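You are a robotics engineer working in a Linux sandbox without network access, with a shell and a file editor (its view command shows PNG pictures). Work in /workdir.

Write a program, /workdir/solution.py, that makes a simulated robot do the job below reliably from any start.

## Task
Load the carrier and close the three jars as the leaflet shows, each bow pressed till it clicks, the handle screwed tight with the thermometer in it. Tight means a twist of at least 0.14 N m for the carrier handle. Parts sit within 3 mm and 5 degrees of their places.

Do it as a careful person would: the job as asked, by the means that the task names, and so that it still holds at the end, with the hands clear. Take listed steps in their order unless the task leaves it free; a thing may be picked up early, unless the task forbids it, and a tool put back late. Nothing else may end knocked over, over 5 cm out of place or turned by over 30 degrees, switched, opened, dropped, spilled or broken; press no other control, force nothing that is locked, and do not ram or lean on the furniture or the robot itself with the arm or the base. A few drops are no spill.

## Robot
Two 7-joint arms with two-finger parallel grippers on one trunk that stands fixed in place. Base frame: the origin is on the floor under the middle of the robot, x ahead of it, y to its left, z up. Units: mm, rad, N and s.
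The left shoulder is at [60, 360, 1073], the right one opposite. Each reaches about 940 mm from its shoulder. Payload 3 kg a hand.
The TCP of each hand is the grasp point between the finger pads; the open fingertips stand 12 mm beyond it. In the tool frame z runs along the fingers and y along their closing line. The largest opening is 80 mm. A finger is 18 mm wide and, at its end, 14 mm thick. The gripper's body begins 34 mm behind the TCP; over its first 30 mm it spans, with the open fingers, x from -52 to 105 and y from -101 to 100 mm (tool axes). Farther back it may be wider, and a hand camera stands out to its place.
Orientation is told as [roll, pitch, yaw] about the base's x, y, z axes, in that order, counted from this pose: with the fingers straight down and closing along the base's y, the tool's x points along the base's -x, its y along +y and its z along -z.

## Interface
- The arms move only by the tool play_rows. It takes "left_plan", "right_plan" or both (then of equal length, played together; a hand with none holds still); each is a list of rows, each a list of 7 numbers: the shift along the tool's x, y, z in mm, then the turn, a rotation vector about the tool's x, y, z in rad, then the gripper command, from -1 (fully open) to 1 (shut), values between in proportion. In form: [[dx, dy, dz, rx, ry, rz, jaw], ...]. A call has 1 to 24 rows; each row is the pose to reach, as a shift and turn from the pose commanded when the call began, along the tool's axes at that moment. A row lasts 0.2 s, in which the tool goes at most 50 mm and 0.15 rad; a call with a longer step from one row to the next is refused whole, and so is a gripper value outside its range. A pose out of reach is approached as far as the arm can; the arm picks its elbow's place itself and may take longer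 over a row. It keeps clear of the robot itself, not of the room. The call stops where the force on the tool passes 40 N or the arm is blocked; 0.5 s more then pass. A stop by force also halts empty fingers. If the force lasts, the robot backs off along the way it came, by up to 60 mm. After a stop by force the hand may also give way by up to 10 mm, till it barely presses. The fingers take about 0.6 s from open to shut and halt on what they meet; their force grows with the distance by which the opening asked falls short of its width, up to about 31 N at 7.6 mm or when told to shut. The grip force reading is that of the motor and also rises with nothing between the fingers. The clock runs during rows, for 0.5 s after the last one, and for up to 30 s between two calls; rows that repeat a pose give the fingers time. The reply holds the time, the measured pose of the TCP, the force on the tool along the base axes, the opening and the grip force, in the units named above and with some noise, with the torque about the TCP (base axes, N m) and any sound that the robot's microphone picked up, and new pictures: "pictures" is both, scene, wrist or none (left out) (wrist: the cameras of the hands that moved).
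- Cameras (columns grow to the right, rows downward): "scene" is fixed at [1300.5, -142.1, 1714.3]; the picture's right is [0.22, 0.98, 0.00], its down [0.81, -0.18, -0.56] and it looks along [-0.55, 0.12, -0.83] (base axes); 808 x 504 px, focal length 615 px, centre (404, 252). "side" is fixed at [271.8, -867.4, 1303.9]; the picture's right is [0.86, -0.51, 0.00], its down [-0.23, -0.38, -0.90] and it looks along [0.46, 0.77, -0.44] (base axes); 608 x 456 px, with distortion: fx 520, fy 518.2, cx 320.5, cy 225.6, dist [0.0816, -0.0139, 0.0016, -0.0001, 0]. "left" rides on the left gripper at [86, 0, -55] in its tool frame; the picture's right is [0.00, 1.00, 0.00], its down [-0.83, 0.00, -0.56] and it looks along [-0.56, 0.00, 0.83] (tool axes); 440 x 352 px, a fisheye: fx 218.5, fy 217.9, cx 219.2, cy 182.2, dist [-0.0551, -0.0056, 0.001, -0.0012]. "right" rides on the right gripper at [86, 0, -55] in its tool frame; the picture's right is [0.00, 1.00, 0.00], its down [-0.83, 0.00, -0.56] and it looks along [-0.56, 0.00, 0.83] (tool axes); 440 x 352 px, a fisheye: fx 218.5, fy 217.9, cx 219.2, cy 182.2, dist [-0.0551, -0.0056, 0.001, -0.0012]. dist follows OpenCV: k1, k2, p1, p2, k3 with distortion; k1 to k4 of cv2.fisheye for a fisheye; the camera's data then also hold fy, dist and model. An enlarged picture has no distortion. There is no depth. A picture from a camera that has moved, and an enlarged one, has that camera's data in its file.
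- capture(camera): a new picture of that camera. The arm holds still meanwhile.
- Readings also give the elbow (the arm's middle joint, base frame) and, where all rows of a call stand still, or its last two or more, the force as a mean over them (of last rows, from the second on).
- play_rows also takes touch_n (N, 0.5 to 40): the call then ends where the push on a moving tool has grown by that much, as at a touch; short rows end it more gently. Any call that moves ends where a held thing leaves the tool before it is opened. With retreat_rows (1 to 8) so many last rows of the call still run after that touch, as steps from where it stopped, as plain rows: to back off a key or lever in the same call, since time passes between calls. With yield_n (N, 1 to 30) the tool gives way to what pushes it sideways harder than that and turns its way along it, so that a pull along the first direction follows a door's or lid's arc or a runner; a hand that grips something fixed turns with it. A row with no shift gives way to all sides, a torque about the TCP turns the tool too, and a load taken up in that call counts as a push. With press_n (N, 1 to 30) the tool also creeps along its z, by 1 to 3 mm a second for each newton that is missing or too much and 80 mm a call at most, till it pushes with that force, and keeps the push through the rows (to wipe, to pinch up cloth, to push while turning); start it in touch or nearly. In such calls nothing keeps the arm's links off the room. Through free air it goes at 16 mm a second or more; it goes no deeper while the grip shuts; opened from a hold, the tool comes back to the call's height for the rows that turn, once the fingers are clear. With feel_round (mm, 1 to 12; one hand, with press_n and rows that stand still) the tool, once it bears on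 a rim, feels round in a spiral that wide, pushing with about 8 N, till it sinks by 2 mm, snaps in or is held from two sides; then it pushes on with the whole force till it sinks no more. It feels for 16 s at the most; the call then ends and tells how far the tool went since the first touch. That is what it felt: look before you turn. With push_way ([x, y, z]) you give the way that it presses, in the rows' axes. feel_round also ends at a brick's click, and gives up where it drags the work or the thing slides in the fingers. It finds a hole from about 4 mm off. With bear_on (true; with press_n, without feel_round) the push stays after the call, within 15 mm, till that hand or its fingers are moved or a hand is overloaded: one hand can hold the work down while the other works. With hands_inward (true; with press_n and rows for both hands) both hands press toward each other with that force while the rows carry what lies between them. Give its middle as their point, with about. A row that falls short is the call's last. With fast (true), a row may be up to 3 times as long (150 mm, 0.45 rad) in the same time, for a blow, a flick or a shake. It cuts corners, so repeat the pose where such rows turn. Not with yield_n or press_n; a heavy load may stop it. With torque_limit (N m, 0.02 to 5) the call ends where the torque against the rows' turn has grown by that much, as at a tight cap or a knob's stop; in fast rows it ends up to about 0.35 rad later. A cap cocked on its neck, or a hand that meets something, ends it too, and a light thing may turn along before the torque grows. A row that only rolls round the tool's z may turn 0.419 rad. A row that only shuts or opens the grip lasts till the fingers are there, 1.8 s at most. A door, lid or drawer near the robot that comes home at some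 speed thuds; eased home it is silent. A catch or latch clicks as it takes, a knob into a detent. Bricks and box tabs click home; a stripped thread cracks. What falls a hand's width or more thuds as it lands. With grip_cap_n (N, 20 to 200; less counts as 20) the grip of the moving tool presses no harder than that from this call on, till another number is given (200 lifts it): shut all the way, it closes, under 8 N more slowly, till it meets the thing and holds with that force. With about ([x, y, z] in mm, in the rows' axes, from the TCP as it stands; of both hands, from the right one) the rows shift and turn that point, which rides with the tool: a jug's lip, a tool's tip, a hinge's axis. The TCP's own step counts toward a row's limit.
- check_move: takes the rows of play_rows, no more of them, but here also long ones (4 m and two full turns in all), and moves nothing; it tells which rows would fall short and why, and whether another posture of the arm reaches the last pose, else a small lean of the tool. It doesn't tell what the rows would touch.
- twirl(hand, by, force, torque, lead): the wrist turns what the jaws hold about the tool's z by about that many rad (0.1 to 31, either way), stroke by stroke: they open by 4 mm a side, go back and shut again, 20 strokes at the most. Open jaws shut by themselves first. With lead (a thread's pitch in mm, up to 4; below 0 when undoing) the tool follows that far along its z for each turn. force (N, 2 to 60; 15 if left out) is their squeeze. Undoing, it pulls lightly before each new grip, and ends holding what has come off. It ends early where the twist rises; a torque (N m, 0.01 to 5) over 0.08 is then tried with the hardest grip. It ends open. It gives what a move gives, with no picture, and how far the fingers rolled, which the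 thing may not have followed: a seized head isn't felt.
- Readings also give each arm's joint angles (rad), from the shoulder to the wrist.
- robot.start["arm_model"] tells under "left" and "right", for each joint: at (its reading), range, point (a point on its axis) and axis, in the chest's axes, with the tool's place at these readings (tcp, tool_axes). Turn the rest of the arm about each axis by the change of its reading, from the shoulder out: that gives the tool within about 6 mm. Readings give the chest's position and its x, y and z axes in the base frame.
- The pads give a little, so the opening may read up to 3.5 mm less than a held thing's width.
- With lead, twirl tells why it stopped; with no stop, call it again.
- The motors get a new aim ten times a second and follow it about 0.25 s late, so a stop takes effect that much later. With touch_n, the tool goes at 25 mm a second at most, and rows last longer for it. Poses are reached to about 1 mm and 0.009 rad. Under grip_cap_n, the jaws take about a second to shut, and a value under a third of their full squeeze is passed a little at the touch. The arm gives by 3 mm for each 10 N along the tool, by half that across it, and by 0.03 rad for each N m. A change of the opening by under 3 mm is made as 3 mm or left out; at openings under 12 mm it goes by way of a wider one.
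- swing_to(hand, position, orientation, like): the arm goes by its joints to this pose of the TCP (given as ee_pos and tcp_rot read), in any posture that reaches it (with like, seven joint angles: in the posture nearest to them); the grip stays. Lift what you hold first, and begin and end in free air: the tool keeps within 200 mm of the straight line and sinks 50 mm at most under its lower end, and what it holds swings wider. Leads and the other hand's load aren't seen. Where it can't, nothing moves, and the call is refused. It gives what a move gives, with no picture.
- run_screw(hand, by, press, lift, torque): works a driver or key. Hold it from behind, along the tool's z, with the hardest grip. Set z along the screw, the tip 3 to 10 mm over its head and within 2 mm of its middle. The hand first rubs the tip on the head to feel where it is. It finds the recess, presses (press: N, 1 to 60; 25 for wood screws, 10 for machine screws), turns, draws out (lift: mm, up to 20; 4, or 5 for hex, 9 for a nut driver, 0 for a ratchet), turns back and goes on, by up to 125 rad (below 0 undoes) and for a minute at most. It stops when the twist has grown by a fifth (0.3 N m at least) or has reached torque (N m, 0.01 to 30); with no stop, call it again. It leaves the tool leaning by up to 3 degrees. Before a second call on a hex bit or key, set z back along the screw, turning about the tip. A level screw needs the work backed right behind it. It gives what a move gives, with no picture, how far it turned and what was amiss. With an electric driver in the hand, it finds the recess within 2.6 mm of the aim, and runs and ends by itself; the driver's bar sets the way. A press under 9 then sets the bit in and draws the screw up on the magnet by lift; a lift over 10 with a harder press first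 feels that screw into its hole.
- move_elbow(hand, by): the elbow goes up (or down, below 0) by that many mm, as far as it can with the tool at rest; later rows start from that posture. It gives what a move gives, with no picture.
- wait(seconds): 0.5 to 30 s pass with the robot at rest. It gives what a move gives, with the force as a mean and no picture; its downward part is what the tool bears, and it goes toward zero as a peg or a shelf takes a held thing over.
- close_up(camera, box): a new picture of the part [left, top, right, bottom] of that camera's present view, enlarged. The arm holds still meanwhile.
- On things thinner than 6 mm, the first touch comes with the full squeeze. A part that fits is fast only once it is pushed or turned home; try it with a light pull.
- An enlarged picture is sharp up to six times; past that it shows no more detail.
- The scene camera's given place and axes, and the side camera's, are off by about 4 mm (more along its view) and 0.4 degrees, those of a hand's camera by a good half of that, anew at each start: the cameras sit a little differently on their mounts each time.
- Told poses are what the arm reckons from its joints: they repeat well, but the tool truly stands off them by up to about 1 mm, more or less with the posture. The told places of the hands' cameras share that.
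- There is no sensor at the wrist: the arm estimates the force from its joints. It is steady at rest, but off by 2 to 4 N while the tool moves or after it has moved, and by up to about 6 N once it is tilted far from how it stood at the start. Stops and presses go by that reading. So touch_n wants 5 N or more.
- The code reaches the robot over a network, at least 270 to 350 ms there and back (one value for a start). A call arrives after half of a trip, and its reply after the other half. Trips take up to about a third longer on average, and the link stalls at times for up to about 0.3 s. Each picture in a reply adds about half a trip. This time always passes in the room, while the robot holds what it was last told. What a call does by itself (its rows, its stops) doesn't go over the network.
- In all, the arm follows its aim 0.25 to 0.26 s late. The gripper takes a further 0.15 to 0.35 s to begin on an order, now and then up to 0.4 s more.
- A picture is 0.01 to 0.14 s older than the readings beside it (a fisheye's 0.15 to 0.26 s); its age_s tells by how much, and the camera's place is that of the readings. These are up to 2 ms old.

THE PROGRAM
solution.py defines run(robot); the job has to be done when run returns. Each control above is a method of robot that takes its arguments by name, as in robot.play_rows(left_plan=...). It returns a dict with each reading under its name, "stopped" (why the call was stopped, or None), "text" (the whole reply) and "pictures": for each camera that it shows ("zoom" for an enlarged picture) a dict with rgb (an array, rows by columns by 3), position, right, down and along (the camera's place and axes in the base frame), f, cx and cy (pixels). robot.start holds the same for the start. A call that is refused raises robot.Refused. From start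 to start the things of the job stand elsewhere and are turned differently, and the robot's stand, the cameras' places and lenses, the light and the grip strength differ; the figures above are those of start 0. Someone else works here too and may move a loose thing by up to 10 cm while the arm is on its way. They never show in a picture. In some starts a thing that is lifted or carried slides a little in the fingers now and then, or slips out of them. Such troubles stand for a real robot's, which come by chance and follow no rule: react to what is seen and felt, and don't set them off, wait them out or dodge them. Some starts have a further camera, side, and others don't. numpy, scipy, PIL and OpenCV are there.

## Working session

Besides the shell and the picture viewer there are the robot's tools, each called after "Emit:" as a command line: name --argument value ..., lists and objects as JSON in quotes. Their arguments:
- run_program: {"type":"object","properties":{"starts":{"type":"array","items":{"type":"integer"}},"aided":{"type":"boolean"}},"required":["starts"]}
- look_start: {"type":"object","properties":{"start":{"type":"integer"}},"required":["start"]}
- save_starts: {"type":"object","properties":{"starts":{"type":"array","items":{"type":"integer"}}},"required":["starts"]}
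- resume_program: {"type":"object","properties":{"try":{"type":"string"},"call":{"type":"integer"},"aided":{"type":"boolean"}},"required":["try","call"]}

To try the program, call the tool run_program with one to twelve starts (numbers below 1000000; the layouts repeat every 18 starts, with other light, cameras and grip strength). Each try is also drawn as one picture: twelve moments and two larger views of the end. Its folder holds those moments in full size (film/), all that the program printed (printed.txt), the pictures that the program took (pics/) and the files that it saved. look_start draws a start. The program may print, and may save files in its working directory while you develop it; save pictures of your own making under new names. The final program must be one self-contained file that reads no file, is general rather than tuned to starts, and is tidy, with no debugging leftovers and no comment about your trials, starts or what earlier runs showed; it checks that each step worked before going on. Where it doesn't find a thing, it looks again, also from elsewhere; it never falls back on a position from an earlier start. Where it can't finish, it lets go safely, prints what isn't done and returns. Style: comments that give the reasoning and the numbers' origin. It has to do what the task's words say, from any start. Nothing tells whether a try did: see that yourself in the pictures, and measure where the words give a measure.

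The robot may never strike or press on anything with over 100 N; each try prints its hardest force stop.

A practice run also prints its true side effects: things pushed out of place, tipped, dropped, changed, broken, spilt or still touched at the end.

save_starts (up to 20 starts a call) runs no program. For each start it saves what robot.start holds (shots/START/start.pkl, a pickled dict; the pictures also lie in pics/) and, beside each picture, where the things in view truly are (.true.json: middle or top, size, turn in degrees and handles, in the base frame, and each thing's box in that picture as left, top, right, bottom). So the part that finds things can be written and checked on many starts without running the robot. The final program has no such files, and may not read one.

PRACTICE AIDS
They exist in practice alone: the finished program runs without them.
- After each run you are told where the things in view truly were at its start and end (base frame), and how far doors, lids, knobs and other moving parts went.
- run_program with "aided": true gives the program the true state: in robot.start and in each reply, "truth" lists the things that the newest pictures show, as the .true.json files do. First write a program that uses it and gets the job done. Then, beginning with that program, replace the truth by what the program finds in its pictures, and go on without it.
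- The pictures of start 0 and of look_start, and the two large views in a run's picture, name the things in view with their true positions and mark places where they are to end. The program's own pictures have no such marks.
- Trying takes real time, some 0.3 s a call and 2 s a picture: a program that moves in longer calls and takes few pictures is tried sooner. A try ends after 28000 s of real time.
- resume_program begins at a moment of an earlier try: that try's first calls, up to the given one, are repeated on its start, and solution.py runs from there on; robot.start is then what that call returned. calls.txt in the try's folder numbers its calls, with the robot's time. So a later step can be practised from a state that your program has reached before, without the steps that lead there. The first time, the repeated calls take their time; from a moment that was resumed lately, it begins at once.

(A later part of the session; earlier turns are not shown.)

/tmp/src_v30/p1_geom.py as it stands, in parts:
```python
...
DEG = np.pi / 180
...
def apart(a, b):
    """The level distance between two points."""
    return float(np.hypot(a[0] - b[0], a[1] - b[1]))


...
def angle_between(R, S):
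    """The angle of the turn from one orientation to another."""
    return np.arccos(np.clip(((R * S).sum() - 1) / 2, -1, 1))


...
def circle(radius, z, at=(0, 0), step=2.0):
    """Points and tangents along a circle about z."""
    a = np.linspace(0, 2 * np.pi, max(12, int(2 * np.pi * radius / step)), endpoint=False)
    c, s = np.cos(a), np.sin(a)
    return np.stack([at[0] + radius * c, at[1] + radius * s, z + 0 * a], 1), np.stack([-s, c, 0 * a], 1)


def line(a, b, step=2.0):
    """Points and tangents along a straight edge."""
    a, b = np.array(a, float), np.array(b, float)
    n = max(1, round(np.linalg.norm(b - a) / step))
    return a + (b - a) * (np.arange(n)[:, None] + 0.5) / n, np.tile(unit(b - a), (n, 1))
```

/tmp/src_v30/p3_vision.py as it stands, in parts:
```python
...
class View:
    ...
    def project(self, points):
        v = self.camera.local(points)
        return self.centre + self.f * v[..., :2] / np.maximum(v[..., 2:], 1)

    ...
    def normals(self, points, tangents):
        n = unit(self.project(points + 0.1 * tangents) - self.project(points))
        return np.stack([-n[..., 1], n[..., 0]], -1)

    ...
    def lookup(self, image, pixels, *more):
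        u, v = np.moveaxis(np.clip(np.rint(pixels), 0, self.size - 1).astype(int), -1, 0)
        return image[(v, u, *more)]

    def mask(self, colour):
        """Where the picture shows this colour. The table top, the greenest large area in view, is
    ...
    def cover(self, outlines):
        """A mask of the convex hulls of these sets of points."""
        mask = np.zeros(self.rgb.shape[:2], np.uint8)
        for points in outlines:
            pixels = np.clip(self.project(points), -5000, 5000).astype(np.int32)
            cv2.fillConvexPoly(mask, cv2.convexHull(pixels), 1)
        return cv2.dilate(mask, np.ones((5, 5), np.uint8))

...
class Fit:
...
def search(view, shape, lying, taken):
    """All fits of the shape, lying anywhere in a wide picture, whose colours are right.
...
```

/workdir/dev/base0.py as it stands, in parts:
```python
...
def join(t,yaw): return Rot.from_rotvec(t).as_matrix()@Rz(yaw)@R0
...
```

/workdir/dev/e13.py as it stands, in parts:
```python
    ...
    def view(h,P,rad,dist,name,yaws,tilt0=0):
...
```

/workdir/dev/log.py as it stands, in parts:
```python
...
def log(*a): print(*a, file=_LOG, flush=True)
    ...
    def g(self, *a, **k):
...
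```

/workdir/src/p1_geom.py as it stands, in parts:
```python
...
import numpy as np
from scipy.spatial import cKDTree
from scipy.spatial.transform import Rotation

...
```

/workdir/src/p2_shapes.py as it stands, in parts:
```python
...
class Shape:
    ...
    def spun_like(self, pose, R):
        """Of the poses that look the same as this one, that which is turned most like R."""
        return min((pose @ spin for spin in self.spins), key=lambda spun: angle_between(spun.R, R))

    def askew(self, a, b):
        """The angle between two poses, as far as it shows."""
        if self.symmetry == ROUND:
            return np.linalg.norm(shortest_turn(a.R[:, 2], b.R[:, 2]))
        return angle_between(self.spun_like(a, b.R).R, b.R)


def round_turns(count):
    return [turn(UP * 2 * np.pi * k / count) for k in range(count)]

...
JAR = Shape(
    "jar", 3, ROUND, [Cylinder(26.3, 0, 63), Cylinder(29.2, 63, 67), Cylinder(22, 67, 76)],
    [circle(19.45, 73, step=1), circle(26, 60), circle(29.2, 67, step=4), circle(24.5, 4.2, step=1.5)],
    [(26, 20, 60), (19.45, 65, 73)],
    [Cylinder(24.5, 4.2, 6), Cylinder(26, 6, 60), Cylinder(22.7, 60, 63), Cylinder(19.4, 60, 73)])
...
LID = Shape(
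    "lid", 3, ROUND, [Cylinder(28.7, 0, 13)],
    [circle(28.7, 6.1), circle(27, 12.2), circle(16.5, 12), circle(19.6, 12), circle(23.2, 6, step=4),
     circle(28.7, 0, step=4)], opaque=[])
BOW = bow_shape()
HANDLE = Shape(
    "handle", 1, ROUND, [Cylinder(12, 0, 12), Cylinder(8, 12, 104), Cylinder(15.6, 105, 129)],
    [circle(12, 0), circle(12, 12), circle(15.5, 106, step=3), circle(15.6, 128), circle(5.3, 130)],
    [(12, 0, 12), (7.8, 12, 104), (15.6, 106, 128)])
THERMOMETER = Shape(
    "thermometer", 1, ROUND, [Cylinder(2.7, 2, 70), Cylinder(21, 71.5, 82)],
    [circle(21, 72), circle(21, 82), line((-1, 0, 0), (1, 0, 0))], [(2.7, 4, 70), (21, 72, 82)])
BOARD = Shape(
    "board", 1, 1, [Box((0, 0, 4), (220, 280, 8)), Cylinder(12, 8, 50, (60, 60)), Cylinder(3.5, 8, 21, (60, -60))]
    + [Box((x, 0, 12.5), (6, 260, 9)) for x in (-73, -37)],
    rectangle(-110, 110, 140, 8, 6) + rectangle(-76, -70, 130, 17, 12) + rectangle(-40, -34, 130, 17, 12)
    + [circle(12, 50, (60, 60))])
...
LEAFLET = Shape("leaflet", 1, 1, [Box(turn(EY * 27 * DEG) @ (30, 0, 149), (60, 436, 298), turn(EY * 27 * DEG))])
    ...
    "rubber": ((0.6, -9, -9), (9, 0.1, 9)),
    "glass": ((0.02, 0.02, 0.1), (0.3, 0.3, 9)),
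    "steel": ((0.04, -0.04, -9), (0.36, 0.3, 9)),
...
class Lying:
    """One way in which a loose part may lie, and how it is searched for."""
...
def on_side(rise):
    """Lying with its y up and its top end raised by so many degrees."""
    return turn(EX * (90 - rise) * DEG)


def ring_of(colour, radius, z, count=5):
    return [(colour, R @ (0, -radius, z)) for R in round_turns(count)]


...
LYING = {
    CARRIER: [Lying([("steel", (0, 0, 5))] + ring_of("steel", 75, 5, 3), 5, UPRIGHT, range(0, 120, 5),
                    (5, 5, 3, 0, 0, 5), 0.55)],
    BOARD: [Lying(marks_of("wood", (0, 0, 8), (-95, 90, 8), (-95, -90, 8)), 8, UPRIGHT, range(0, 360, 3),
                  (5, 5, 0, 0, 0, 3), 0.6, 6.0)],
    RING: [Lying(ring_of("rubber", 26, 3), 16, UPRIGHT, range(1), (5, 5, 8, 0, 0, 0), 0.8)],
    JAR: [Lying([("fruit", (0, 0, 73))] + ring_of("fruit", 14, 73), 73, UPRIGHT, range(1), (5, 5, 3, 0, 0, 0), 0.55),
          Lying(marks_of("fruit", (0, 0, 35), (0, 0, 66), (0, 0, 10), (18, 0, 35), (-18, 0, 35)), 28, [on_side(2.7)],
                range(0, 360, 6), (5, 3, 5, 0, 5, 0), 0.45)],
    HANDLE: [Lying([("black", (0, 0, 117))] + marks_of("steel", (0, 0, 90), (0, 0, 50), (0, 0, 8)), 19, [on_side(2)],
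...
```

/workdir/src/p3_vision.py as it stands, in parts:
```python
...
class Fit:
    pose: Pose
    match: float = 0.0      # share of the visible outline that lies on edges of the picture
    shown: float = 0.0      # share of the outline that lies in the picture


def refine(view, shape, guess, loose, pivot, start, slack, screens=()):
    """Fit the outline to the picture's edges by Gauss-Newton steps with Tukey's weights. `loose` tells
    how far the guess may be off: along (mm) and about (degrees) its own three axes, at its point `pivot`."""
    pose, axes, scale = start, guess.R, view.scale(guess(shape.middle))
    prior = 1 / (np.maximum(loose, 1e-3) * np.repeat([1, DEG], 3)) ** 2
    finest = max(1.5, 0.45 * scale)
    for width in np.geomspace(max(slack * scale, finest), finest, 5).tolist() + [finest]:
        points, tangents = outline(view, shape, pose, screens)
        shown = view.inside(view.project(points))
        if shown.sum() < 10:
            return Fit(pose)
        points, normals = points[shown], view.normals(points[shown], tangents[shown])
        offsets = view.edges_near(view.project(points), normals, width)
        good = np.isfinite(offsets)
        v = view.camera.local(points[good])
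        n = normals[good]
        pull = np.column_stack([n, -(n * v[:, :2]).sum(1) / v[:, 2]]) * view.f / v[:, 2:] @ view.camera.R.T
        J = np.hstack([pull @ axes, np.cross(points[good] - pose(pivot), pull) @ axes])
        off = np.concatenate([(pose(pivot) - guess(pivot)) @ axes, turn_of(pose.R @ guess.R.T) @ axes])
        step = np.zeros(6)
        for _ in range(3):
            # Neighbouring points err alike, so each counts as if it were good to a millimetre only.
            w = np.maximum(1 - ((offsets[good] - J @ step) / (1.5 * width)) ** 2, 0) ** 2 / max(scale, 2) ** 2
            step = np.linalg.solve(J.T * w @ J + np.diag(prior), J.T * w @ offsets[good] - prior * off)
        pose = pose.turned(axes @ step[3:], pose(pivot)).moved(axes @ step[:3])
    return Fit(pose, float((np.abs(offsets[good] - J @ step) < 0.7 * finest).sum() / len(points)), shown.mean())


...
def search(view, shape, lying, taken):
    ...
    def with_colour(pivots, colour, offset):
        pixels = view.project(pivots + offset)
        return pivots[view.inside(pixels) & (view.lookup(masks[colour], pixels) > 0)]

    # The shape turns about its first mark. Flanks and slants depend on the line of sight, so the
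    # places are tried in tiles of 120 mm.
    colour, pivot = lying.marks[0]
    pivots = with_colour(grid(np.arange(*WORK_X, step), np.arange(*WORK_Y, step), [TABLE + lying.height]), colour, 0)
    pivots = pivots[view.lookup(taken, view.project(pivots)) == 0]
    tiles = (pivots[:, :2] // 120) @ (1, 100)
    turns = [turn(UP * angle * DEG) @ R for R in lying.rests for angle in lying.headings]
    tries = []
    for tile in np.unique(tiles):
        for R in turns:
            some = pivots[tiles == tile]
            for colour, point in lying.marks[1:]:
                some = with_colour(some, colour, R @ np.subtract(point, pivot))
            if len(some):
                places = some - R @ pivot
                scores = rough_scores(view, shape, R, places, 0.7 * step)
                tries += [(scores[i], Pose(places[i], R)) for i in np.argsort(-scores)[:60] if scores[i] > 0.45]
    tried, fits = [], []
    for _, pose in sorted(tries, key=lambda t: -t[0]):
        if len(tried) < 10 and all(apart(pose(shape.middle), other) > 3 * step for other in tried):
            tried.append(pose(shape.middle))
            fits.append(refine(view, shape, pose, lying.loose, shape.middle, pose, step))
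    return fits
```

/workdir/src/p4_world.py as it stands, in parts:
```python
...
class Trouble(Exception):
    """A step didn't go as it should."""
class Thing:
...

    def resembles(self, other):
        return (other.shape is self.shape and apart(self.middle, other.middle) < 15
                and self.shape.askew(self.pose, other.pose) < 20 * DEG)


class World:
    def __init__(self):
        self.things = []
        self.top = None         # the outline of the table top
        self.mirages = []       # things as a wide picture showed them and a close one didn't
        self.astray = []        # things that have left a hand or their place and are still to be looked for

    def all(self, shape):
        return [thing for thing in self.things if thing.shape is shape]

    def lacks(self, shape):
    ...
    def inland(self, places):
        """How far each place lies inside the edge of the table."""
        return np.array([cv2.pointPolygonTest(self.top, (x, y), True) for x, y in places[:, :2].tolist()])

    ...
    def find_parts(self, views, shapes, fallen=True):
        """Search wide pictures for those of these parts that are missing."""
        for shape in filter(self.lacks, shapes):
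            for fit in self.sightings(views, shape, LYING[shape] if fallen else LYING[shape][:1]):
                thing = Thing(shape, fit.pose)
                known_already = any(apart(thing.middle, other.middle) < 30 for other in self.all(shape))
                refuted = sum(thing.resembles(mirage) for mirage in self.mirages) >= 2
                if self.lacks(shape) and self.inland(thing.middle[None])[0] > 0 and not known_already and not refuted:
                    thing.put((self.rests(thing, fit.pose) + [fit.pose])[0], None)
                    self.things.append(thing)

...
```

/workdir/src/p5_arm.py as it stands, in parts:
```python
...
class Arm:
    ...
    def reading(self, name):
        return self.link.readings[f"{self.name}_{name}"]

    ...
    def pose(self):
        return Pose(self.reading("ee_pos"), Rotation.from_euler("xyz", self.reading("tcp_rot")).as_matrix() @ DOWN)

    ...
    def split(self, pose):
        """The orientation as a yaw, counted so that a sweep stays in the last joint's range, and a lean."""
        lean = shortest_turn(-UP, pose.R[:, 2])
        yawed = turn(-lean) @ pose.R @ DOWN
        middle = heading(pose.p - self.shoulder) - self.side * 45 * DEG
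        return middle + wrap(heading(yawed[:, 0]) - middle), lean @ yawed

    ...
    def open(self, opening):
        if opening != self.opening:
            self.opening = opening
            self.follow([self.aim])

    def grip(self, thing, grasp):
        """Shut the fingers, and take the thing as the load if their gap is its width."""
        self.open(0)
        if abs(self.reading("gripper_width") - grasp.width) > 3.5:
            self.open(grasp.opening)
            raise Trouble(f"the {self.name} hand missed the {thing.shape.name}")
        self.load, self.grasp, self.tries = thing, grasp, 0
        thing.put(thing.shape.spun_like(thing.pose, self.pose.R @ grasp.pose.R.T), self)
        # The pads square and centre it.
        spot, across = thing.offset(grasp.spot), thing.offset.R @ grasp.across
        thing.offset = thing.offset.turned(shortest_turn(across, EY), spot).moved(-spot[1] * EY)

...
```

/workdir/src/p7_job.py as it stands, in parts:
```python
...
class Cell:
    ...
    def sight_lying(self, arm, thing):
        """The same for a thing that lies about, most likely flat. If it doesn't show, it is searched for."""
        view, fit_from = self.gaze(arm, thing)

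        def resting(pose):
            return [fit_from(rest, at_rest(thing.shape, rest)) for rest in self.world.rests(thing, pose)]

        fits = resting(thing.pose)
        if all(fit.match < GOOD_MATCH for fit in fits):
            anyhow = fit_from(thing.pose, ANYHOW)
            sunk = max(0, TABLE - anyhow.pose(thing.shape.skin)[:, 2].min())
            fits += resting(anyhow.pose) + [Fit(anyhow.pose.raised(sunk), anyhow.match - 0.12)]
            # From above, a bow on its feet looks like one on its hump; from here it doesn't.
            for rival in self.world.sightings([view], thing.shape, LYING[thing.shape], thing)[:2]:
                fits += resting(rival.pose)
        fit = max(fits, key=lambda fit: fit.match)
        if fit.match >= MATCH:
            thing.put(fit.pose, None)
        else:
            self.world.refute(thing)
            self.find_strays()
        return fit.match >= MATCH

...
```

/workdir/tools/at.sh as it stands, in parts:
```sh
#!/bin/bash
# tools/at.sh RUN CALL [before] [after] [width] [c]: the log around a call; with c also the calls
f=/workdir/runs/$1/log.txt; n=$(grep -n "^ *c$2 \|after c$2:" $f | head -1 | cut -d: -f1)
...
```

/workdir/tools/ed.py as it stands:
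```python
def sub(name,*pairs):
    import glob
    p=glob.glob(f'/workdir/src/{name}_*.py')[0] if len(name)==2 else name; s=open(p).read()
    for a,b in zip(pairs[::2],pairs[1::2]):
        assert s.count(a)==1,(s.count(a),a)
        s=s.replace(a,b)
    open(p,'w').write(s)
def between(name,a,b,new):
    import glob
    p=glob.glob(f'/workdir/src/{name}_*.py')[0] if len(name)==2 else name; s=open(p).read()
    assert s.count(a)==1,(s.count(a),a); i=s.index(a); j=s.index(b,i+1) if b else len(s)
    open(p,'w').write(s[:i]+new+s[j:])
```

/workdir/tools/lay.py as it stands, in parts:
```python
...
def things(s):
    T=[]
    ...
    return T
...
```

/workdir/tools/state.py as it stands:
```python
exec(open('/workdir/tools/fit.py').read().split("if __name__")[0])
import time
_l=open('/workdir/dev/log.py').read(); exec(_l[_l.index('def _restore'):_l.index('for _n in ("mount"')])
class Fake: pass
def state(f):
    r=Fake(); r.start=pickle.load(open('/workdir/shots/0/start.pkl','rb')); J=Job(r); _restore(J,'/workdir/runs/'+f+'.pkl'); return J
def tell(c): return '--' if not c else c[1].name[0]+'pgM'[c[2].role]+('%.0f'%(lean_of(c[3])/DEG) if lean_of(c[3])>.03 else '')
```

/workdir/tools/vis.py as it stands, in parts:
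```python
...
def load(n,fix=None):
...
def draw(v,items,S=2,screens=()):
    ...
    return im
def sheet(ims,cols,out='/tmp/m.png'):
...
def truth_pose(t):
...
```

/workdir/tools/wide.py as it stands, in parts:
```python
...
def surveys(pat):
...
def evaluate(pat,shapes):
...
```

```bash
cd /workdir; cat > tools/slips.py <<'E'
import glob,re,os,sys
for d in sorted(glob.glob('/workdir/runs/'+(sys.argv[1] if len(sys.argv)>1 else '')+'*')):
    if not os.path.exists(d+'/log.txt'): continue
    L=open(d+'/log.txt').read().split('\n'); got=None
    for i,l in enumerate(L):
        if 'GOT' in l: got=i
        if l.startswith('TROUBLE') and 'slipped' in l and got and not any(x.startswith('DROP') for x in L[got:i]):
            cs=[x for x in L[got:i] if re.match(r'    c\d+',x)]; c=cs[-2] if len(cs)>1 else cs[-1]
            nxt=next((x for x in L[i:] if 'GOT' in x),'')
            f=lambda s,p: (re.search(p,s) or [0,'?'])[1].replace('.0','').replace(' ','')
            print(d[14:],f(L[got],r'GOT (\w+@\[.*?\])'),f(l,r'in (\w+)'),'calls',len(cs)-1,'rows',f(c,r' [lr] (\d+)'),'stop',f(c,r'stopped in row (\d+)'),f(c,r'p=(\[.*?\])'),'->',f(nxt,r'GOT (\w+@\[.*?\])'))
E
python3 tools/slips.py
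```

```text
019_start2 ring@[807,-271,759] put_on calls 1 rows 14 stop 11 [725.6,-134,850.1] -> ring@[776,-170,742]
019_start3 jar@[951,319,779] put_aside calls 1 rows 4 stop 4 [950.7,319.3,886.2] -> ?
025_start11 bow@[607,426,746] hand_over calls 2 rows 13 stop 13 [719.1,199.6,877.9] -> bow@[732,176,746]
025_start11 bow@[600,222,746] hand_over calls 1 rows 18 stop 6 [604.2,227.7,876.8] -> bow@[596,253,746]
025_start14 bow@[584,391,746] put_on calls 14 rows 13 stop ? [583.3,-126.7,888.9] -> ?
025_start16 handle@[621,-562,755] screw calls 27 rows 20 stop 4 [681.3,-19.9,866] -> ?
025_start8 bow@[612,404,746] hand_over calls 1 rows 20 stop 6 [605.1,405.5,878.3] -> bow@[528,419,746]
025_start8 bow@[825,385,746] hand_over calls 1 rows 18 stop 4 [826.2,393.5,842.1] -> bow@[700,520,746]
030_start19 lid@[611,43,748] put_aside calls 1 rows 4 stop 4 [611,43.4,832.1] -> lid@[611,50,748]
030_start19 bow@[779,479,747] hand_over calls 1 rows 20 stop 7 [785.4,477.8,877.7] -> ?
030_start21 jar@[701,561,778] put_on calls 1 rows 20 stop 6 [694.9,511.4,846.9] -> jar@[698,559,778]
030_start21 jar@[761,580,778] put_on calls 1 rows 20 stop 6 [755.1,522.4,846.8] -> ?
031_start2 jar@[602,480,779] put_on calls 1 rows 20 stop 7 [607.1,385.7,846.3] -> jar@[601,-580,779]
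031_start2 jar@[604,-612,778] put_on calls 1 rows 20 stop 5 [605.7,-574.4,845.6] -> jar@[605,-609,779]
031_start2 ring@[717,-273,759] put_on calls 1 rows 12 stop 9 [644.4,-181.1,849.7] -> ring@[680,-214,752]
031_start2 bow@[776,339,746] hand_over calls 1 rows 20 stop 16 [724.6,268.6,877.1] -> bow@[677,371,746]
031_start3 handle@[841,-387,760] hand_over calls 1 rows 20 stop 10 [824,-327.1,911.4] -> handle@[846,-367,759]
031_start7 jar@[821,457,778] put_on calls 1 rows 20 stop 8 [775.6,350.6,846.1] -> jar@[749,327,769]
```

```bash
cd /workdir; tools/at.sh 031_start6 328 7 34 125 c
```

```text
v090 lid [4,4,0.5,0,0,0] m=0.46/1 at=[541.5,94.9,747.1] d=[-3.4,-1.5,0.1] rot=[0,0,0]
v090 lid [4,4,0.5,0,0,0] m=0.44/1 at=[541.4,95.1,747.2] d=[0.1,-0.7,0.3] rot=[0,0,-0]
c325 l 15  p=[545.2,94.8,840.7] r=[-0,-0,-74] F=[-0.4,0.4,-1.1] w=73.7  
c326 l 7 {'touch_n': 8} p=[545.1,95,774.7] r=[0,-0,-74] F=[0.4,-0.7,0.2] w=73.7  
c327 l 4 {'touch_n': 8} p=[545.1,95.1,762.5] r=[-0,-0,-74] F=[1,-0.3,-1.9] w=73.7  
v091 lid [2,2,0.5,0,0,0] m=0.26/1 at=[545.4,96.5,753.7] d=[0.5,0.1,-0.5] rot=[0,0,-0]
TROUBLE in pick after c328: the lid isn't between the fingers
recover 
c329 l 2  p=[545.3,95.2,840.2] r=[0,-0,-74] F=[1.7,-0.1,-3.3] w=73.7  
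lose lid@[545,96,754]
c330 l 20  p=[543.2,96.2,994.5] r=[0,20,-163] F=[0.9,0,-1.8] w=73.7  
c331 l 3  p=[543.3,96.7,994.7] r=[-0,24,180] F=[-0.3,0.7,-0.9] w=73.7  
pick lid@[917,236,747],lid@[602,-66,752],lid@[543,96,747]
c333 l 4  p=[543.4,95.6,854.7] r=[0,0,180] F=[-1.5,1,-2.2] w=73.7  
v093 lid [4,4,0.5,0,0,0] m=0.48/1 at=[541.3,94.8,747.1] d=[-2.2,-1.6,0.1] rot=[0,0,-0]
v093 lid [4,4,4,6,6,0] m=0.62/1 at=[544.5,96.4,753.8] d=[1.1,0.1,6.8] rot=[4.2,12.7,-0]
v093 lid [4,4,0.5,0,0,0] m=0.48/1 at=[541.2,94.8,747.1] d=[-3.2,-1.6,0.1] rot=[0,0,0]
c335 l 1  p=[545.9,96.2,841] r=[0,-3,180] F=[-0.3,-0.5,-0.7] w=73.7  
c336 l 7 {'touch_n': 8} p=[546.5,96.8,774.2] r=[0,-3,180] F=[1.4,1.3,-0.6] w=73.7  
c337 l 4 {'touch_n': 8} p=[547,96.9,764.6] r=[-0,-3,180] F=[1.3,2.5,-1.3] w=73.7 STOP row 4 (left hand): touch
TROUBLE in pick after c337: the left hand met something over the lid
recover 
c338 l 2  p=[546.1,97.1,840.8] r=[0,-3,180] F=[1.3,0,-2.9] w=73.7  
pick lid@[917,236,747],lid@[602,-66,752],lid@[544,96,754]
c339 l 20  p=[552.6,79.9,859.3] r=[0,10,-59] F=[0.1,-0.6,-4.1] w=73.7  
v094 lid [4,4,0.5,0,0,0] m=0.48/1 at=[545.3,94.7,747.1] d=[0.8,-1.7,0.1] rot=[-0,-0,0]
v094 lid [4,4,4,6,6,0] m=0.87/1 at=[544.3,96.5,753.9] d=[-0.2,0.1,0.1] rot=[8.6,-10,-2.7]
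v094 lid [4,4,0.5,0,0,0] m=0.42/1 at=[544.8,95,747.1] d=[0.6,-1.5,0.1] rot=[-0,0,-0]
v094 lid [4,4,0.5,0,0,0] m=0.46/1 at=[545.1,94.7,747.1] d=[0.9,-2.6,0.1] rot=[-0,0,-0]
c341 l 9  p=[545.2,96.6,841.4] r=[-0,6,-17] F=[1.4,2.3,-1.3] w=73.7  
c342 l 7 {'touch_n': 8} p=[545.4,97.4,773.9] r=[-0,6,-17] F=[-0.4,0.6,0.4] w=73.7  
c343 l 4 {'touch_n': 8} p=[545.9,96.6,763.8] r=[0,6,-17] F=[-0.1,-0.4,2.4] w=73.7  
v095 lid [2,2,0.5,0,0,0] m=0.73/1 at=[544.5,96.5,754.1] d=[0.2,-0,0.2] rot=[0,-0,-0]
c345 l 1  p=[549.1,97,769.4] r=[-1,6,-17] F=[3.3,1.1,6.1] w=45.6 STOP row 1 (left hand): the force on the tool passed its lim
TROUBLE in pick after c345: row 1 (left hand): the force on the tool passed its limit at 43 N (the readings are from after th
recover 
c346 l 2  p=[552,95.8,775.9] r=[-0,5,-17] F=[-0.9,1.5,5.2] w=0 STOP row 1 (left hand): the force on the tool passed its limit
TROUBLE in recover after c346: row 1 (left hand): the force on the tool passed its limit at 41 N (the readings are from after
recover 
c347 l 2  p=[550.4,95.9,837.9] r=[-0,5,-17] F=[0.7,-0.3,-2.5] w=0  stops so far: 2,the hardest at 43 N
pick lid@[917,236,747],lid@[602,-66,752],lid@[544,97,754]
```

```bash
cd /workdir; RAW=1 python3 tools/fit.py 4 031_start6/v094:1 031_start6/v095; grep -n "^put_aside\|GOT lid\|DROP lid" runs/031_start6/log.txt | cut -c1-100 | head -12
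```

```text
47:put_aside left
228:put_aside left
417:  GOT lid@[584.0, -128.0, 748.0] right role=0 spot=[0.0, 0.0, 4.0] lean=0 w=55.4 in tool [0.3, -
419:DROP lid from [584.0, -128.0, 748.0] row 7
440:  GOT lid@[565.0, 86.0, 748.0] left role=0 spot=[0.0, 0.0, 4.0] lean=0 w=57.7 in tool [-0.2, -0.
442:DROP lid from [565.0, 86.0, 748.0] row 4
528:  GOT lid@[537.0, 73.0, 754.0] left role=0 spot=[0.0, 0.0, 4.0] lean=3 w=55.8 in tool [0.7, -0.0
561:  GOT lid@[603.0, -64.0, 752.0] right role=2 spot=[13.0, 0.0, 4.0] lean=16 w=54.6 in tool [1.5, 
562:put_aside right
563:DROP lid from [603.0, -64.0, 752.0] row 2
587:  GOT lid@[607.0, -61.0, 752.0] right role=2 spot=[13.0, 0.0, 4.0] lean=27 w=55.4 in tool [5.9, 
588:put_aside right
```

View /tmp/m.png

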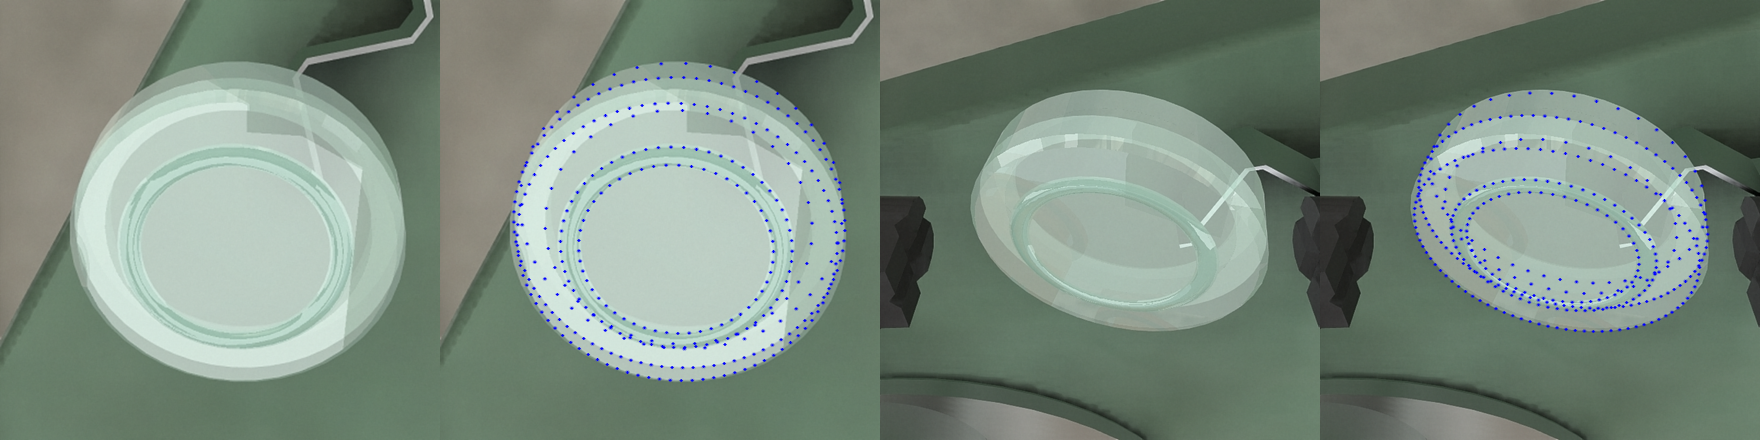

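```bash
cd /workdir; python3 - <<'E'
exec(open('/workdir/tools/ed.py').read())
sub('p2','''    "glass":''','''    "not rubber": ((-9, -9, -9), (0.6, 9, 9)),
    "glass":''',
'''RING: [Lying(ring_of("rubber", 26, 3), 16,''','''RING: [Lying(ring_of("rubber", 26, 3) + ring_of("not rubber", 12, 3), 16,''',
'''(0, 0, 35), (0, 0, 66), (0, 0, 10), (18, 0, 35), (-18, 0, 35)), 28, [on_side(2.7)],
                range(0, 360, 6), (5, 3, 5, 0, 5, 0), 0.45)],''','''(0, 0, 35), (0, 0, 52), (0, 0, 20), (18, 0, 35), (-18, 0, 35)), 28, [on_side(2.7)],
                range(0, 360, 6), (5, 3, 5, 0, 5, 0), 0.5)],''')
sub('p3','''    pivots = pivots[view.lookup(taken, view.project(pivots)) == 0]
''','''    pivots = pivots[view.lookup(cv2.dilate(view.mask(colour) * (1 - taken), near), view.project(pivots)) > 0]
''','''if scores[i] > 0.45]''','''if scores[i] > 0.35]''',
'''        if len(tried) < 10 and all(apart(pose(shape.middle), other) > 3 * step for other in tried):
            tried.append(pose(shape.middle))
''','''        if len(tried) < 12 and not any(shape.alike(pose, other, 3 * step) for other in tried):
            tried.append(pose)
''')
sub('p2','''        return angle_between(self.spun_like(a, b.R).R, b.R)
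''','''        return angle_between(self.spun_like(a, b.R).R, b.R)

    def alike(self, a, b, distance):
        return apart(a(self.middle), b(self.middle)) < distance and self.askew(a, b) < 20 * DEG
''')
between('p4','''
    def resembles(self, other):''','''

class World:''','')
sub('p4','''sum(thing.resembles(mirage) for mirage in self.mirages) >= 2''','''sum(mirage.shape is shape and shape.alike(fit.pose, mirage.pose, 15) for mirage in self.mirages) >= 2''')
between('p5','''        self.open(0)
        if abs(self.reading("gripper_width") - grasp.width) > 3.5:''','''        self.load, self.grasp, self.tries = thing''','''        try:
            self.open(0)
            if abs(self.reading("gripper_width") - grasp.width) > 3.5:
                raise Trouble(f"the {self.name} hand missed the {thing.shape.name}")
        except Trouble:
            self.open(grasp.opening)
            raise
''')
sub('p7','''                fits += resting(rival.pose)
''','''                fits += [Fit(fit.pose, fit.match - 0.12) for fit in resting(rival.pose)]
''')
E
python3 tools/lost.py '031*' jar | cut -c10- | awk 'NR<5||/ 76[89]\]/||/^2 /'; cat >> tools/wide.py <<'E'
if __name__=='__main__': evaluate(sys.argv[1],[SH[n] for n in sys.argv[2:]])
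E
time python3 tools/wide.py '03[01]_*' ring jar > /tmp/w1.txt & time python3 tools/wide.py '03[01]_*' lid bow handle thermometer > /tmp/w2.txt; wait; paste /tmp/w1.txt <(cut -d' ' -f2- /tmp/w2.txt) | cut -c10- | sed 's/0\././g'
```

```text
0 | [872 313 779] | v32 .70/- .28/-
10 | [585 -78 778] | v17 .79/- -/.47
10 | [674 202 778] | v31 .81/- -/-
10 | [653 189 768] | v40 .23/- .60/-
2 | [ 601 -580  779] | v26 -/.76 -/-
2 | [601 449 779] | v29 -/.86 -/.47
2 | [ 604 -651  779] | v38 .86/- .43/.47
2 | [ 604 -612  778] | v41 .84/- .37/.45
2 | [ 605 -609  779] | v44 .85/- .35/.41
2 | [ 610 -495  778] | v47 .86/- -/.45
2 | [714 -36 799] | v56 -/- -/.25 | v57 -/- -/- | v58 -/- -/.41
3 | [639 187 769] | v28 -/- .59/- | v29 -/- .62/-
3 | [637 185 768] | v32 -/- .58/-
3 | [664 188 769] | v35 -/- .59/-
4 | [742 147 769] | v40 -/- .51/- | v41 -/- .64/- | v42 -/- .78/.33
7 | [749 327 769] | v34 .25/- .65/-
7 | [782 338 768] | v37 .32/- .51/- | v38 -/- .68/-
18 ring .94/.00 jar .79/.21	lid .68/.00 bow .63/.31 hand .60/.00 ther .72/.47
19 ring .96/.00 jar .75/.30	lid .63/.00 bow .67/.28 hand .71/.35 ther .62/.50
20 ring .95/.00 jar .80/.18	lid .64/.00 bow .62/.29 hand .59/.00 ther .68/.50
21 ring .96/.00 jar .79/.16	lid .57/.00 bow .60/.39 hand .69/.00 ther .65/.50
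22 ring .95/.00 jar .76/.30	lid .67/.00 bow .59/.32 hand .58/.32 ther .79/.45
23 ring .94/.00 jar .75/.21	lid .68/.00 bow .75/.30 hand .51/.00 ther .64/.46
24 ring .95/.00 jar .78/.20	lid .67/.00 bow .70/.28 hand .67/.30 ther .64/.48
25 ring .97/.00 jar .84/.26	lid .64/.00 bow .57/.36 hand .74/.41 ther .58/.50
26 ring .95/.00 jar .72/.00	lid .61/.00 bow .65/.27 hand .63/.00 ther .64/.43
27 ring .95/.00 jar .81/.21	lid .65/.00 bow .65/.25 hand .63/.00 ther .60/.46
28 ring .95/.00 jar .83/.36	lid .74/.00 bow .70/.32 hand .61/.00 ther .69/.50
29 ring .95/.00 jar .72/.33	lid .60/.00 bow .63/.35 hand .63/.35 ther .66/.54
0 ring .95/.00 jar .78/.46	lid .61/.00 bow .66/.23 hand .59/.00 ther .73/.38
1 ring .96/.00 jar .73/.27	lid .63/.00 bow .62/.36 hand .67/.36 ther .63/.54
10 ring .97/.00 jar .77/.00	lid .68/.00 bow .62/.31 hand .47/.00 ther .69/.50
13 ring .97/.00 jar .79/.00	lid .66/.00 bow .61/.37 hand .57/.00 ther .72/.49
17 ring .95/.00 jar .00/.60	lid .65/.00 bow .59/.29 hand .62/.00 ther .64/.40
2 ring .92/.00 jar .79/.22	lid .68/.00 bow .63/.32 hand .57/.22 ther .71/.46
3 ring .97/.00 jar .81/.34	lid .59/.00 bow .59/.39 hand .71/.00 ther .62/.44
4 ring .95/.00 jar .74/.33	lid .62/.00 bow .65/.33 hand .58/.29 ther .78/.48
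5 ring .94/.00 jar .73/.00	lid .70/.00 bow .67/.32 hand .55/.00 ther .60/.59
6 ring .96/.00 jar .80/.26	lid .66/.00 bow .67/.33 hand .51/.24 ther .71/.43
7 ring .96/.00 jar .84/.00	lid .68/.00 bow .64/.37 hand .70/.28 ther .52/.50
9 ring .94/.00 jar .80/.00	lid .61/.00 bow .62/.26 hand .61/.00 ther .64/.58
real	0m25.382s
user	0m24.765s
sys	0m0.291s

real	5m49.446s
user	6m13.012s
sys	0m0.578s
```

```bash
cd /workdir; cat > /tmp/a.py <<'E'
exec(open('/workdir/tools/wide.py').read().split("if __name__")[0])
ims=[]
for pat in ('031_start5','031_start9','031_start7','030_start29'):
  for d,s,J,V in surveys(pat):
    sh=THERMOMETER; p=[g(sh.middle) for k,g in [truth_pose(t) for t in lay.things(s%18)] if k is sh][0]
    known=[t.pose(k) for t in J.world.things if t.shape not in (BOARD,sh) for k in t.shape.skins]
    F=[(f.match*f.shown,apart(f.pose(sh.middle),p),f,v) for v in V for f in search(v,sh,LYING[sh][0],v.cover(known))]
    for sel in (lambda x:x[1]<8, lambda x:x[1]>20):
        m,a,f,v=max(filter(sel,F),key=lambda x:x[0]); c=np.clip(v.project(f.pose(sh.middle)).astype(int),70,370)
        print(round(m,2),round(a),end='; '); ims.append(draw(v,[(sh,f.pose)],1.5)[int(1.5*c[1])-105:int(1.5*c[1])+105,int(1.5*c[0])-105:int(1.5*c[0])+105])
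sheet(ims,8)
E
python3 /tmp/a.py
```

```text
0.6 1; 0.59 39; 0.64 3; 0.68 1194; 0.52 2; 0.5 332; 0.66 1; 0.54 211; 
```

View /tmp/m.png

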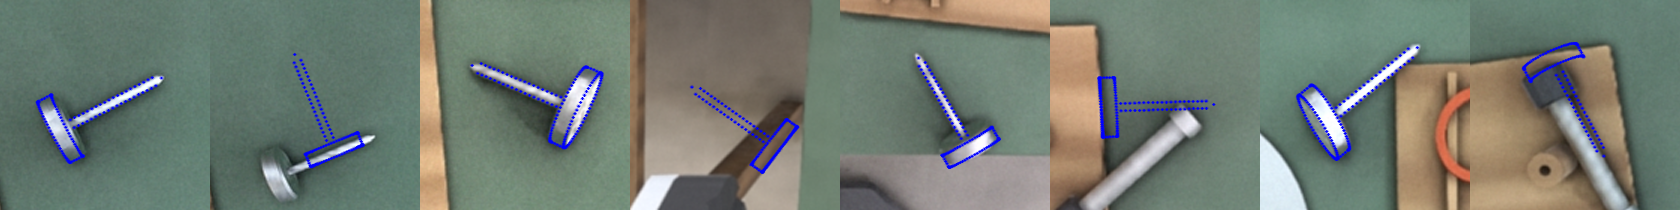

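```bash
cd /workdir; python3 - <<'E'
exec(open('/workdir/tools/ed.py').read())
sub('p2','''[circle(21, 72), circle(21, 82), line((-1, 0, 0), (1, 0, 0))], [(2.7, 4, 70), (21, 72, 82)])''',
'''[circle(21, 72, step=3.5), circle(21, 82, step=3.5), line((-1, 0, 0), (1, 0, 0))],
    [(2.7, 4, 37), (2.7, 37, 70), (21, 72, 82)])''')
E
time (python3 tools/wide.py '030_*' thermometer > /tmp/w1.txt & python3 tools/wide.py '031_*' thermometer > /tmp/w2.txt; wait); cat /tmp/w1.txt /tmp/w2.txt | cut -c10- | sed 's/0\././g; s/ ther//' | tr '\n' ';'
```

```text
18 .80/.63;19 .76/.67;20 .76/.62;21 .74/.61;22 .85/.59;23 .75/.63;24 .76/.66;25 .66/.66;26 .73/.65;27 .72/.63;28 .77/.60;29 .75/.68;0 .85/.52;1 .72/.68;10 .75/.62;13 .78/.67;17 .75/.37;2 .78/.56;3 .75/.61;4 .84/.62;5 .71/.65;6 .80/.64;7 .67/.64;9 .72/.68;
real	1m46.384s
user	3m28.298s
sys	0m0.462s
```

```bash
cd /workdir; python3 - <<'E'
exec(open('/workdir/tools/ed.py').read())
sub('p2','''[circle(21, 72, step=3.5), circle(21, 82, step=3.5), line((-1, 0, 0), (1, 0, 0))],
    [(2.7, 4, 37), (2.7, 37, 70), (21, 72, 82)])''','''[circle(21, 72), circle(21, 82), line((-1, 0, 0), (1, 0, 0))], [(2.7, 4, 70), (21, 72, 82)])''')
sub('p3','''    return Fit(pose, float((np.abs(offsets[good] - J @ step) < 0.7 * finest).sum() / len(points)), shown.mean())
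''','''    met = n[np.abs(offsets[good] - J @ step) < 0.7 * finest]
    weakest = eigvalsh(met.T @ met, normals.T @ normals + 1e-3 * np.eye(2))[0]
    return Fit(pose, len(met) / len(points), shown.mean(), weakest)
''','''    shown: float = 0.0      # share of the outline that lies in the picture
''','''    shown: float = 0.0      # share of the outline that lies in the picture
    weakest: float = 0.0    # the match of those edges that run in the direction which matches worst
''')
sub('p1','from scipy.spatial import cKDTree\n','from scipy.linalg import eigvalsh\nfrom scipy.spatial import cKDTree\n')
E
cat > /tmp/a.py <<'E'
exec(open('/workdir/tools/wide.py').read().split("if __name__")[0])
out=[]
for d,s,J,V in surveys(sys.argv[1]):
    T=[truth_pose(t) for t in lay.things(s%18)]; order=list(LYING)
    for sh in (JAR,HANDLE,LID,BOW,THERMOMETER):
        tr=[g(sh.middle) for k,g in T if k is sh]
        for k,ly in enumerate(LYING[sh]):
            known=[t.pose(q) for t in J.world.things if t.shape is not BOARD and (k or t.shape is LEAFLET or order.index(t.shape)<order.index(sh)) for q in t.shape.skins]
            for v in V:
                for f in search(v,sh,ly,v.cover(known)):
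                    if J.world.inland(f.pose(sh.middle)[None])[0]>0:
                        a=[apart(f.pose(sh.middle),p) for p in tr]; out.append((d[14:],sh.name,k,int(np.argmin(a)),min(a),f.match,f.shown,f.weakest))
pickle.dump(out,open(sys.argv[2],'wb'))
E
time (python3 /tmp/a.py '030_*' /tmp/o1.pkl & python3 /tmp/a.py '031_start[0-9]' /tmp/o2.pkl; wait)
cat > /tmp/b.py <<'E'
import pickle,numpy as np,collections
O=pickle.load(open('/tmp/o1.pkl','rb'))+pickle.load(open('/tmp/o2.pkl','rb'))
for key in sorted({(o[1],o[2]) for o in O}):
  for name,f in (('match',lambda o:o[5]*o[6]),('weak',lambda o:o[7]*o[6]),('mean',lambda o:(o[5]+o[7])/2*o[6])):
    good=collections.defaultdict(float); bad=collections.defaultdict(float)
    for o in O:
        if (o[1],o[2])==key:
            if o[4]<8 and not key[1]: good[o[0],o[3]]=max(good[o[0],o[3]],f(o))
            if o[4]>20: bad[o[0]]=max(bad[o[0]],f(o))
    print(key,name,'true',np.round(sorted(good.values())[:4],2),'false',np.round(sorted(bad.values())[::-1][:5],2))
E
python3 /tmp/b.py
```

```text
('bow', 0) match true [0.57 0.59 0.59 0.6 ] false [0.39 0.39 0.37 0.36 0.36]
('bow', 0) weak true [0.49 0.53 0.55 0.55] false [0.31 0.31 0.29 0.29 0.29]
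('bow', 0) mean true [0.53 0.57 0.57 0.57] false [0.35 0.34 0.32 0.31 0.3 ]
('bow', 1) match true [] false [0.75 0.74 0.67 0.65 0.64]
('bow', 1) weak true [] false [0.61 0.57 0.55 0.54 0.52]
('bow', 1) mean true [] false [0.62 0.61 0.58 0.56 0.55]
('bow', 2) match true [] false [0.84 0.77 0.76 0.67 0.65]
('bow', 2) weak true [] false [0.54 0.54 0.5  0.46 0.43]
('bow', 2) mean true [] false [0.68 0.54 0.52 0.5  0.5 ]
('handle', 0) match true [0.51 0.51 0.55 0.57] false [0.41 0.36 0.35 0.35 0.32]
('handle', 0) weak true [0.33 0.34 0.39 0.42] false [0.34 0.3  0.27 0.27 0.26]
('handle', 0) mean true [0.41 0.43 0.48 0.49] false [0.34 0.33 0.32 0.29 0.29]
('jar', 0) match true [0.72 0.72 0.73 0.73] false [0.46 0.36 0.34 0.33 0.33]
('jar', 0) weak true [0.53 0.58 0.6  0.61] false [0.39 0.32 0.31 0.29 0.27]
('jar', 0) mean true [0.63 0.67 0.67 0.67] false [0.43 0.33 0.33 0.3  0.3 ]
('jar', 1) match true [] false [0.64 0.62 0.59 0.58 0.58]
('jar', 1) weak true [] false [0.49 0.44 0.41 0.41 0.39]
('jar', 1) mean true [] false [0.51 0.46 0.46 0.45 0.45]
('lid', 0) match true [0.57 0.59 0.6  0.61] false []
('lid', 0) weak true [0.57 0.58 0.58 0.58] false []
('lid', 0) mean true [0.57 0.58 0.59 0.6 ] false []
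('thermometer', 0) match true [0.52 0.58 0.6  0.6 ] false [0.59 0.58 0.54 0.54 0.5 ]
('thermometer', 0) weak true [0.32 0.4  0.47 0.47] false [0.46 0.44 0.42 0.41 0.41]
('thermometer', 0) mean true [0.42 0.5  0.53 0.54] false [0.48 0.47 0.46 0.44 0.44]
('thermometer', 1) match true [] false [0.35 0.31 0.3  0.29 0.29]
('thermometer', 1) weak true [] false [0.27 0.25 0.17 0.15 0.15]
('thermometer', 1) mean true [] false [0.28 0.26 0.26 0.23 0.21]
real	8m29.172s
user	15m1.752s
sys	0m2.961s
```

```bash
cd /workdir; python3 - <<'E'
exec(open('/workdir/tools/ed.py').read())
sub('p3','''    met = n[np.abs(offsets[good] - J @ step) < 0.7 * finest]
    weakest = eigvalsh(met.T @ met, normals.T @ normals + 1e-3 * np.eye(2))[0]
    return Fit(pose, len(met) / len(points), shown.mean(), weakest)
''','''    return Fit(pose, float((np.abs(offsets[good] - J @ step) < 0.7 * finest).sum() / len(points)), shown.mean())
''','''    weakest: float = 0.0    # the match of those edges that run in the direction which matches worst
''','')
sub('p1','from scipy.linalg import eigvalsh\n','')
E
cat > tools/false.py <<'E'
exec(open('/workdir/tools/wide.py').read().split("if __name__")[0])
# tools/false.py SHAPE:WAY:RUN,RUN.. : the best false fits in the first survey
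ims=[]
for arg in sys.argv[1:]:
  n,k,pats=arg.split(':'); sh=SH[n]; ly=LYING[sh][int(k)]
  for pat in pats.split(','):
   for d,s,J,V in surveys(pat):
    tr=[g(sh.middle) for k,g in [truth_pose(t) for t in lay.things(s%18)] if k is sh]
    known=[t.pose(k) for t in J.world.things if t.shape is not BOARD for k in t.shape.skins]
    F=[(f.match*f.shown,f,v) for v in V for f in search(v,sh,ly,v.cover(known)) if J.world.inland(f.pose(sh.middle)[None])[0]>0 and all(apart(f.pose(sh.middle),p)>20 for p in tr)]
    if F:
        m,f,v=max(F,key=lambda x:x[0]); c=np.clip(v.project(f.pose(sh.middle)).astype(int),60,380)
        im=draw(v,[(sh,f.pose)],1.5)[int(1.5*c[1])-90:int(1.5*c[1])+90,int(1.5*c[0])-90:int(1.5*c[0])+90].copy(); cv2.putText(im,'%s %.2f'%(d.split('start')[1],m),(3,16),0,.55,(0,255,255),2); ims.append(im)
sheet(ims,9)
E
python3 - <<'E'
import pickle
O=pickle.load(open('/tmp/o1.pkl','rb'))+pickle.load(open('/tmp/o2.pkl','rb'))
A=[]
for key in (('bow',1),('bow',2),('jar',1)):
    R=[]
    for o in sorted((o for o in O if (o[1],o[2])==key and o[4]>20),key=lambda o:-o[5]*o[6]):
        if o[0] not in R: R.append(o[0])
    A.append('%s:%d:%s'%(*key,','.join(R[:6])))
open('/tmp/args','w').write(' '.join(A))
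E
time python3 tools/false.py $(cat /tmp/args)
```

```text
real	2m46.160s
user	2m45.621s
sys	0m0.351s
```

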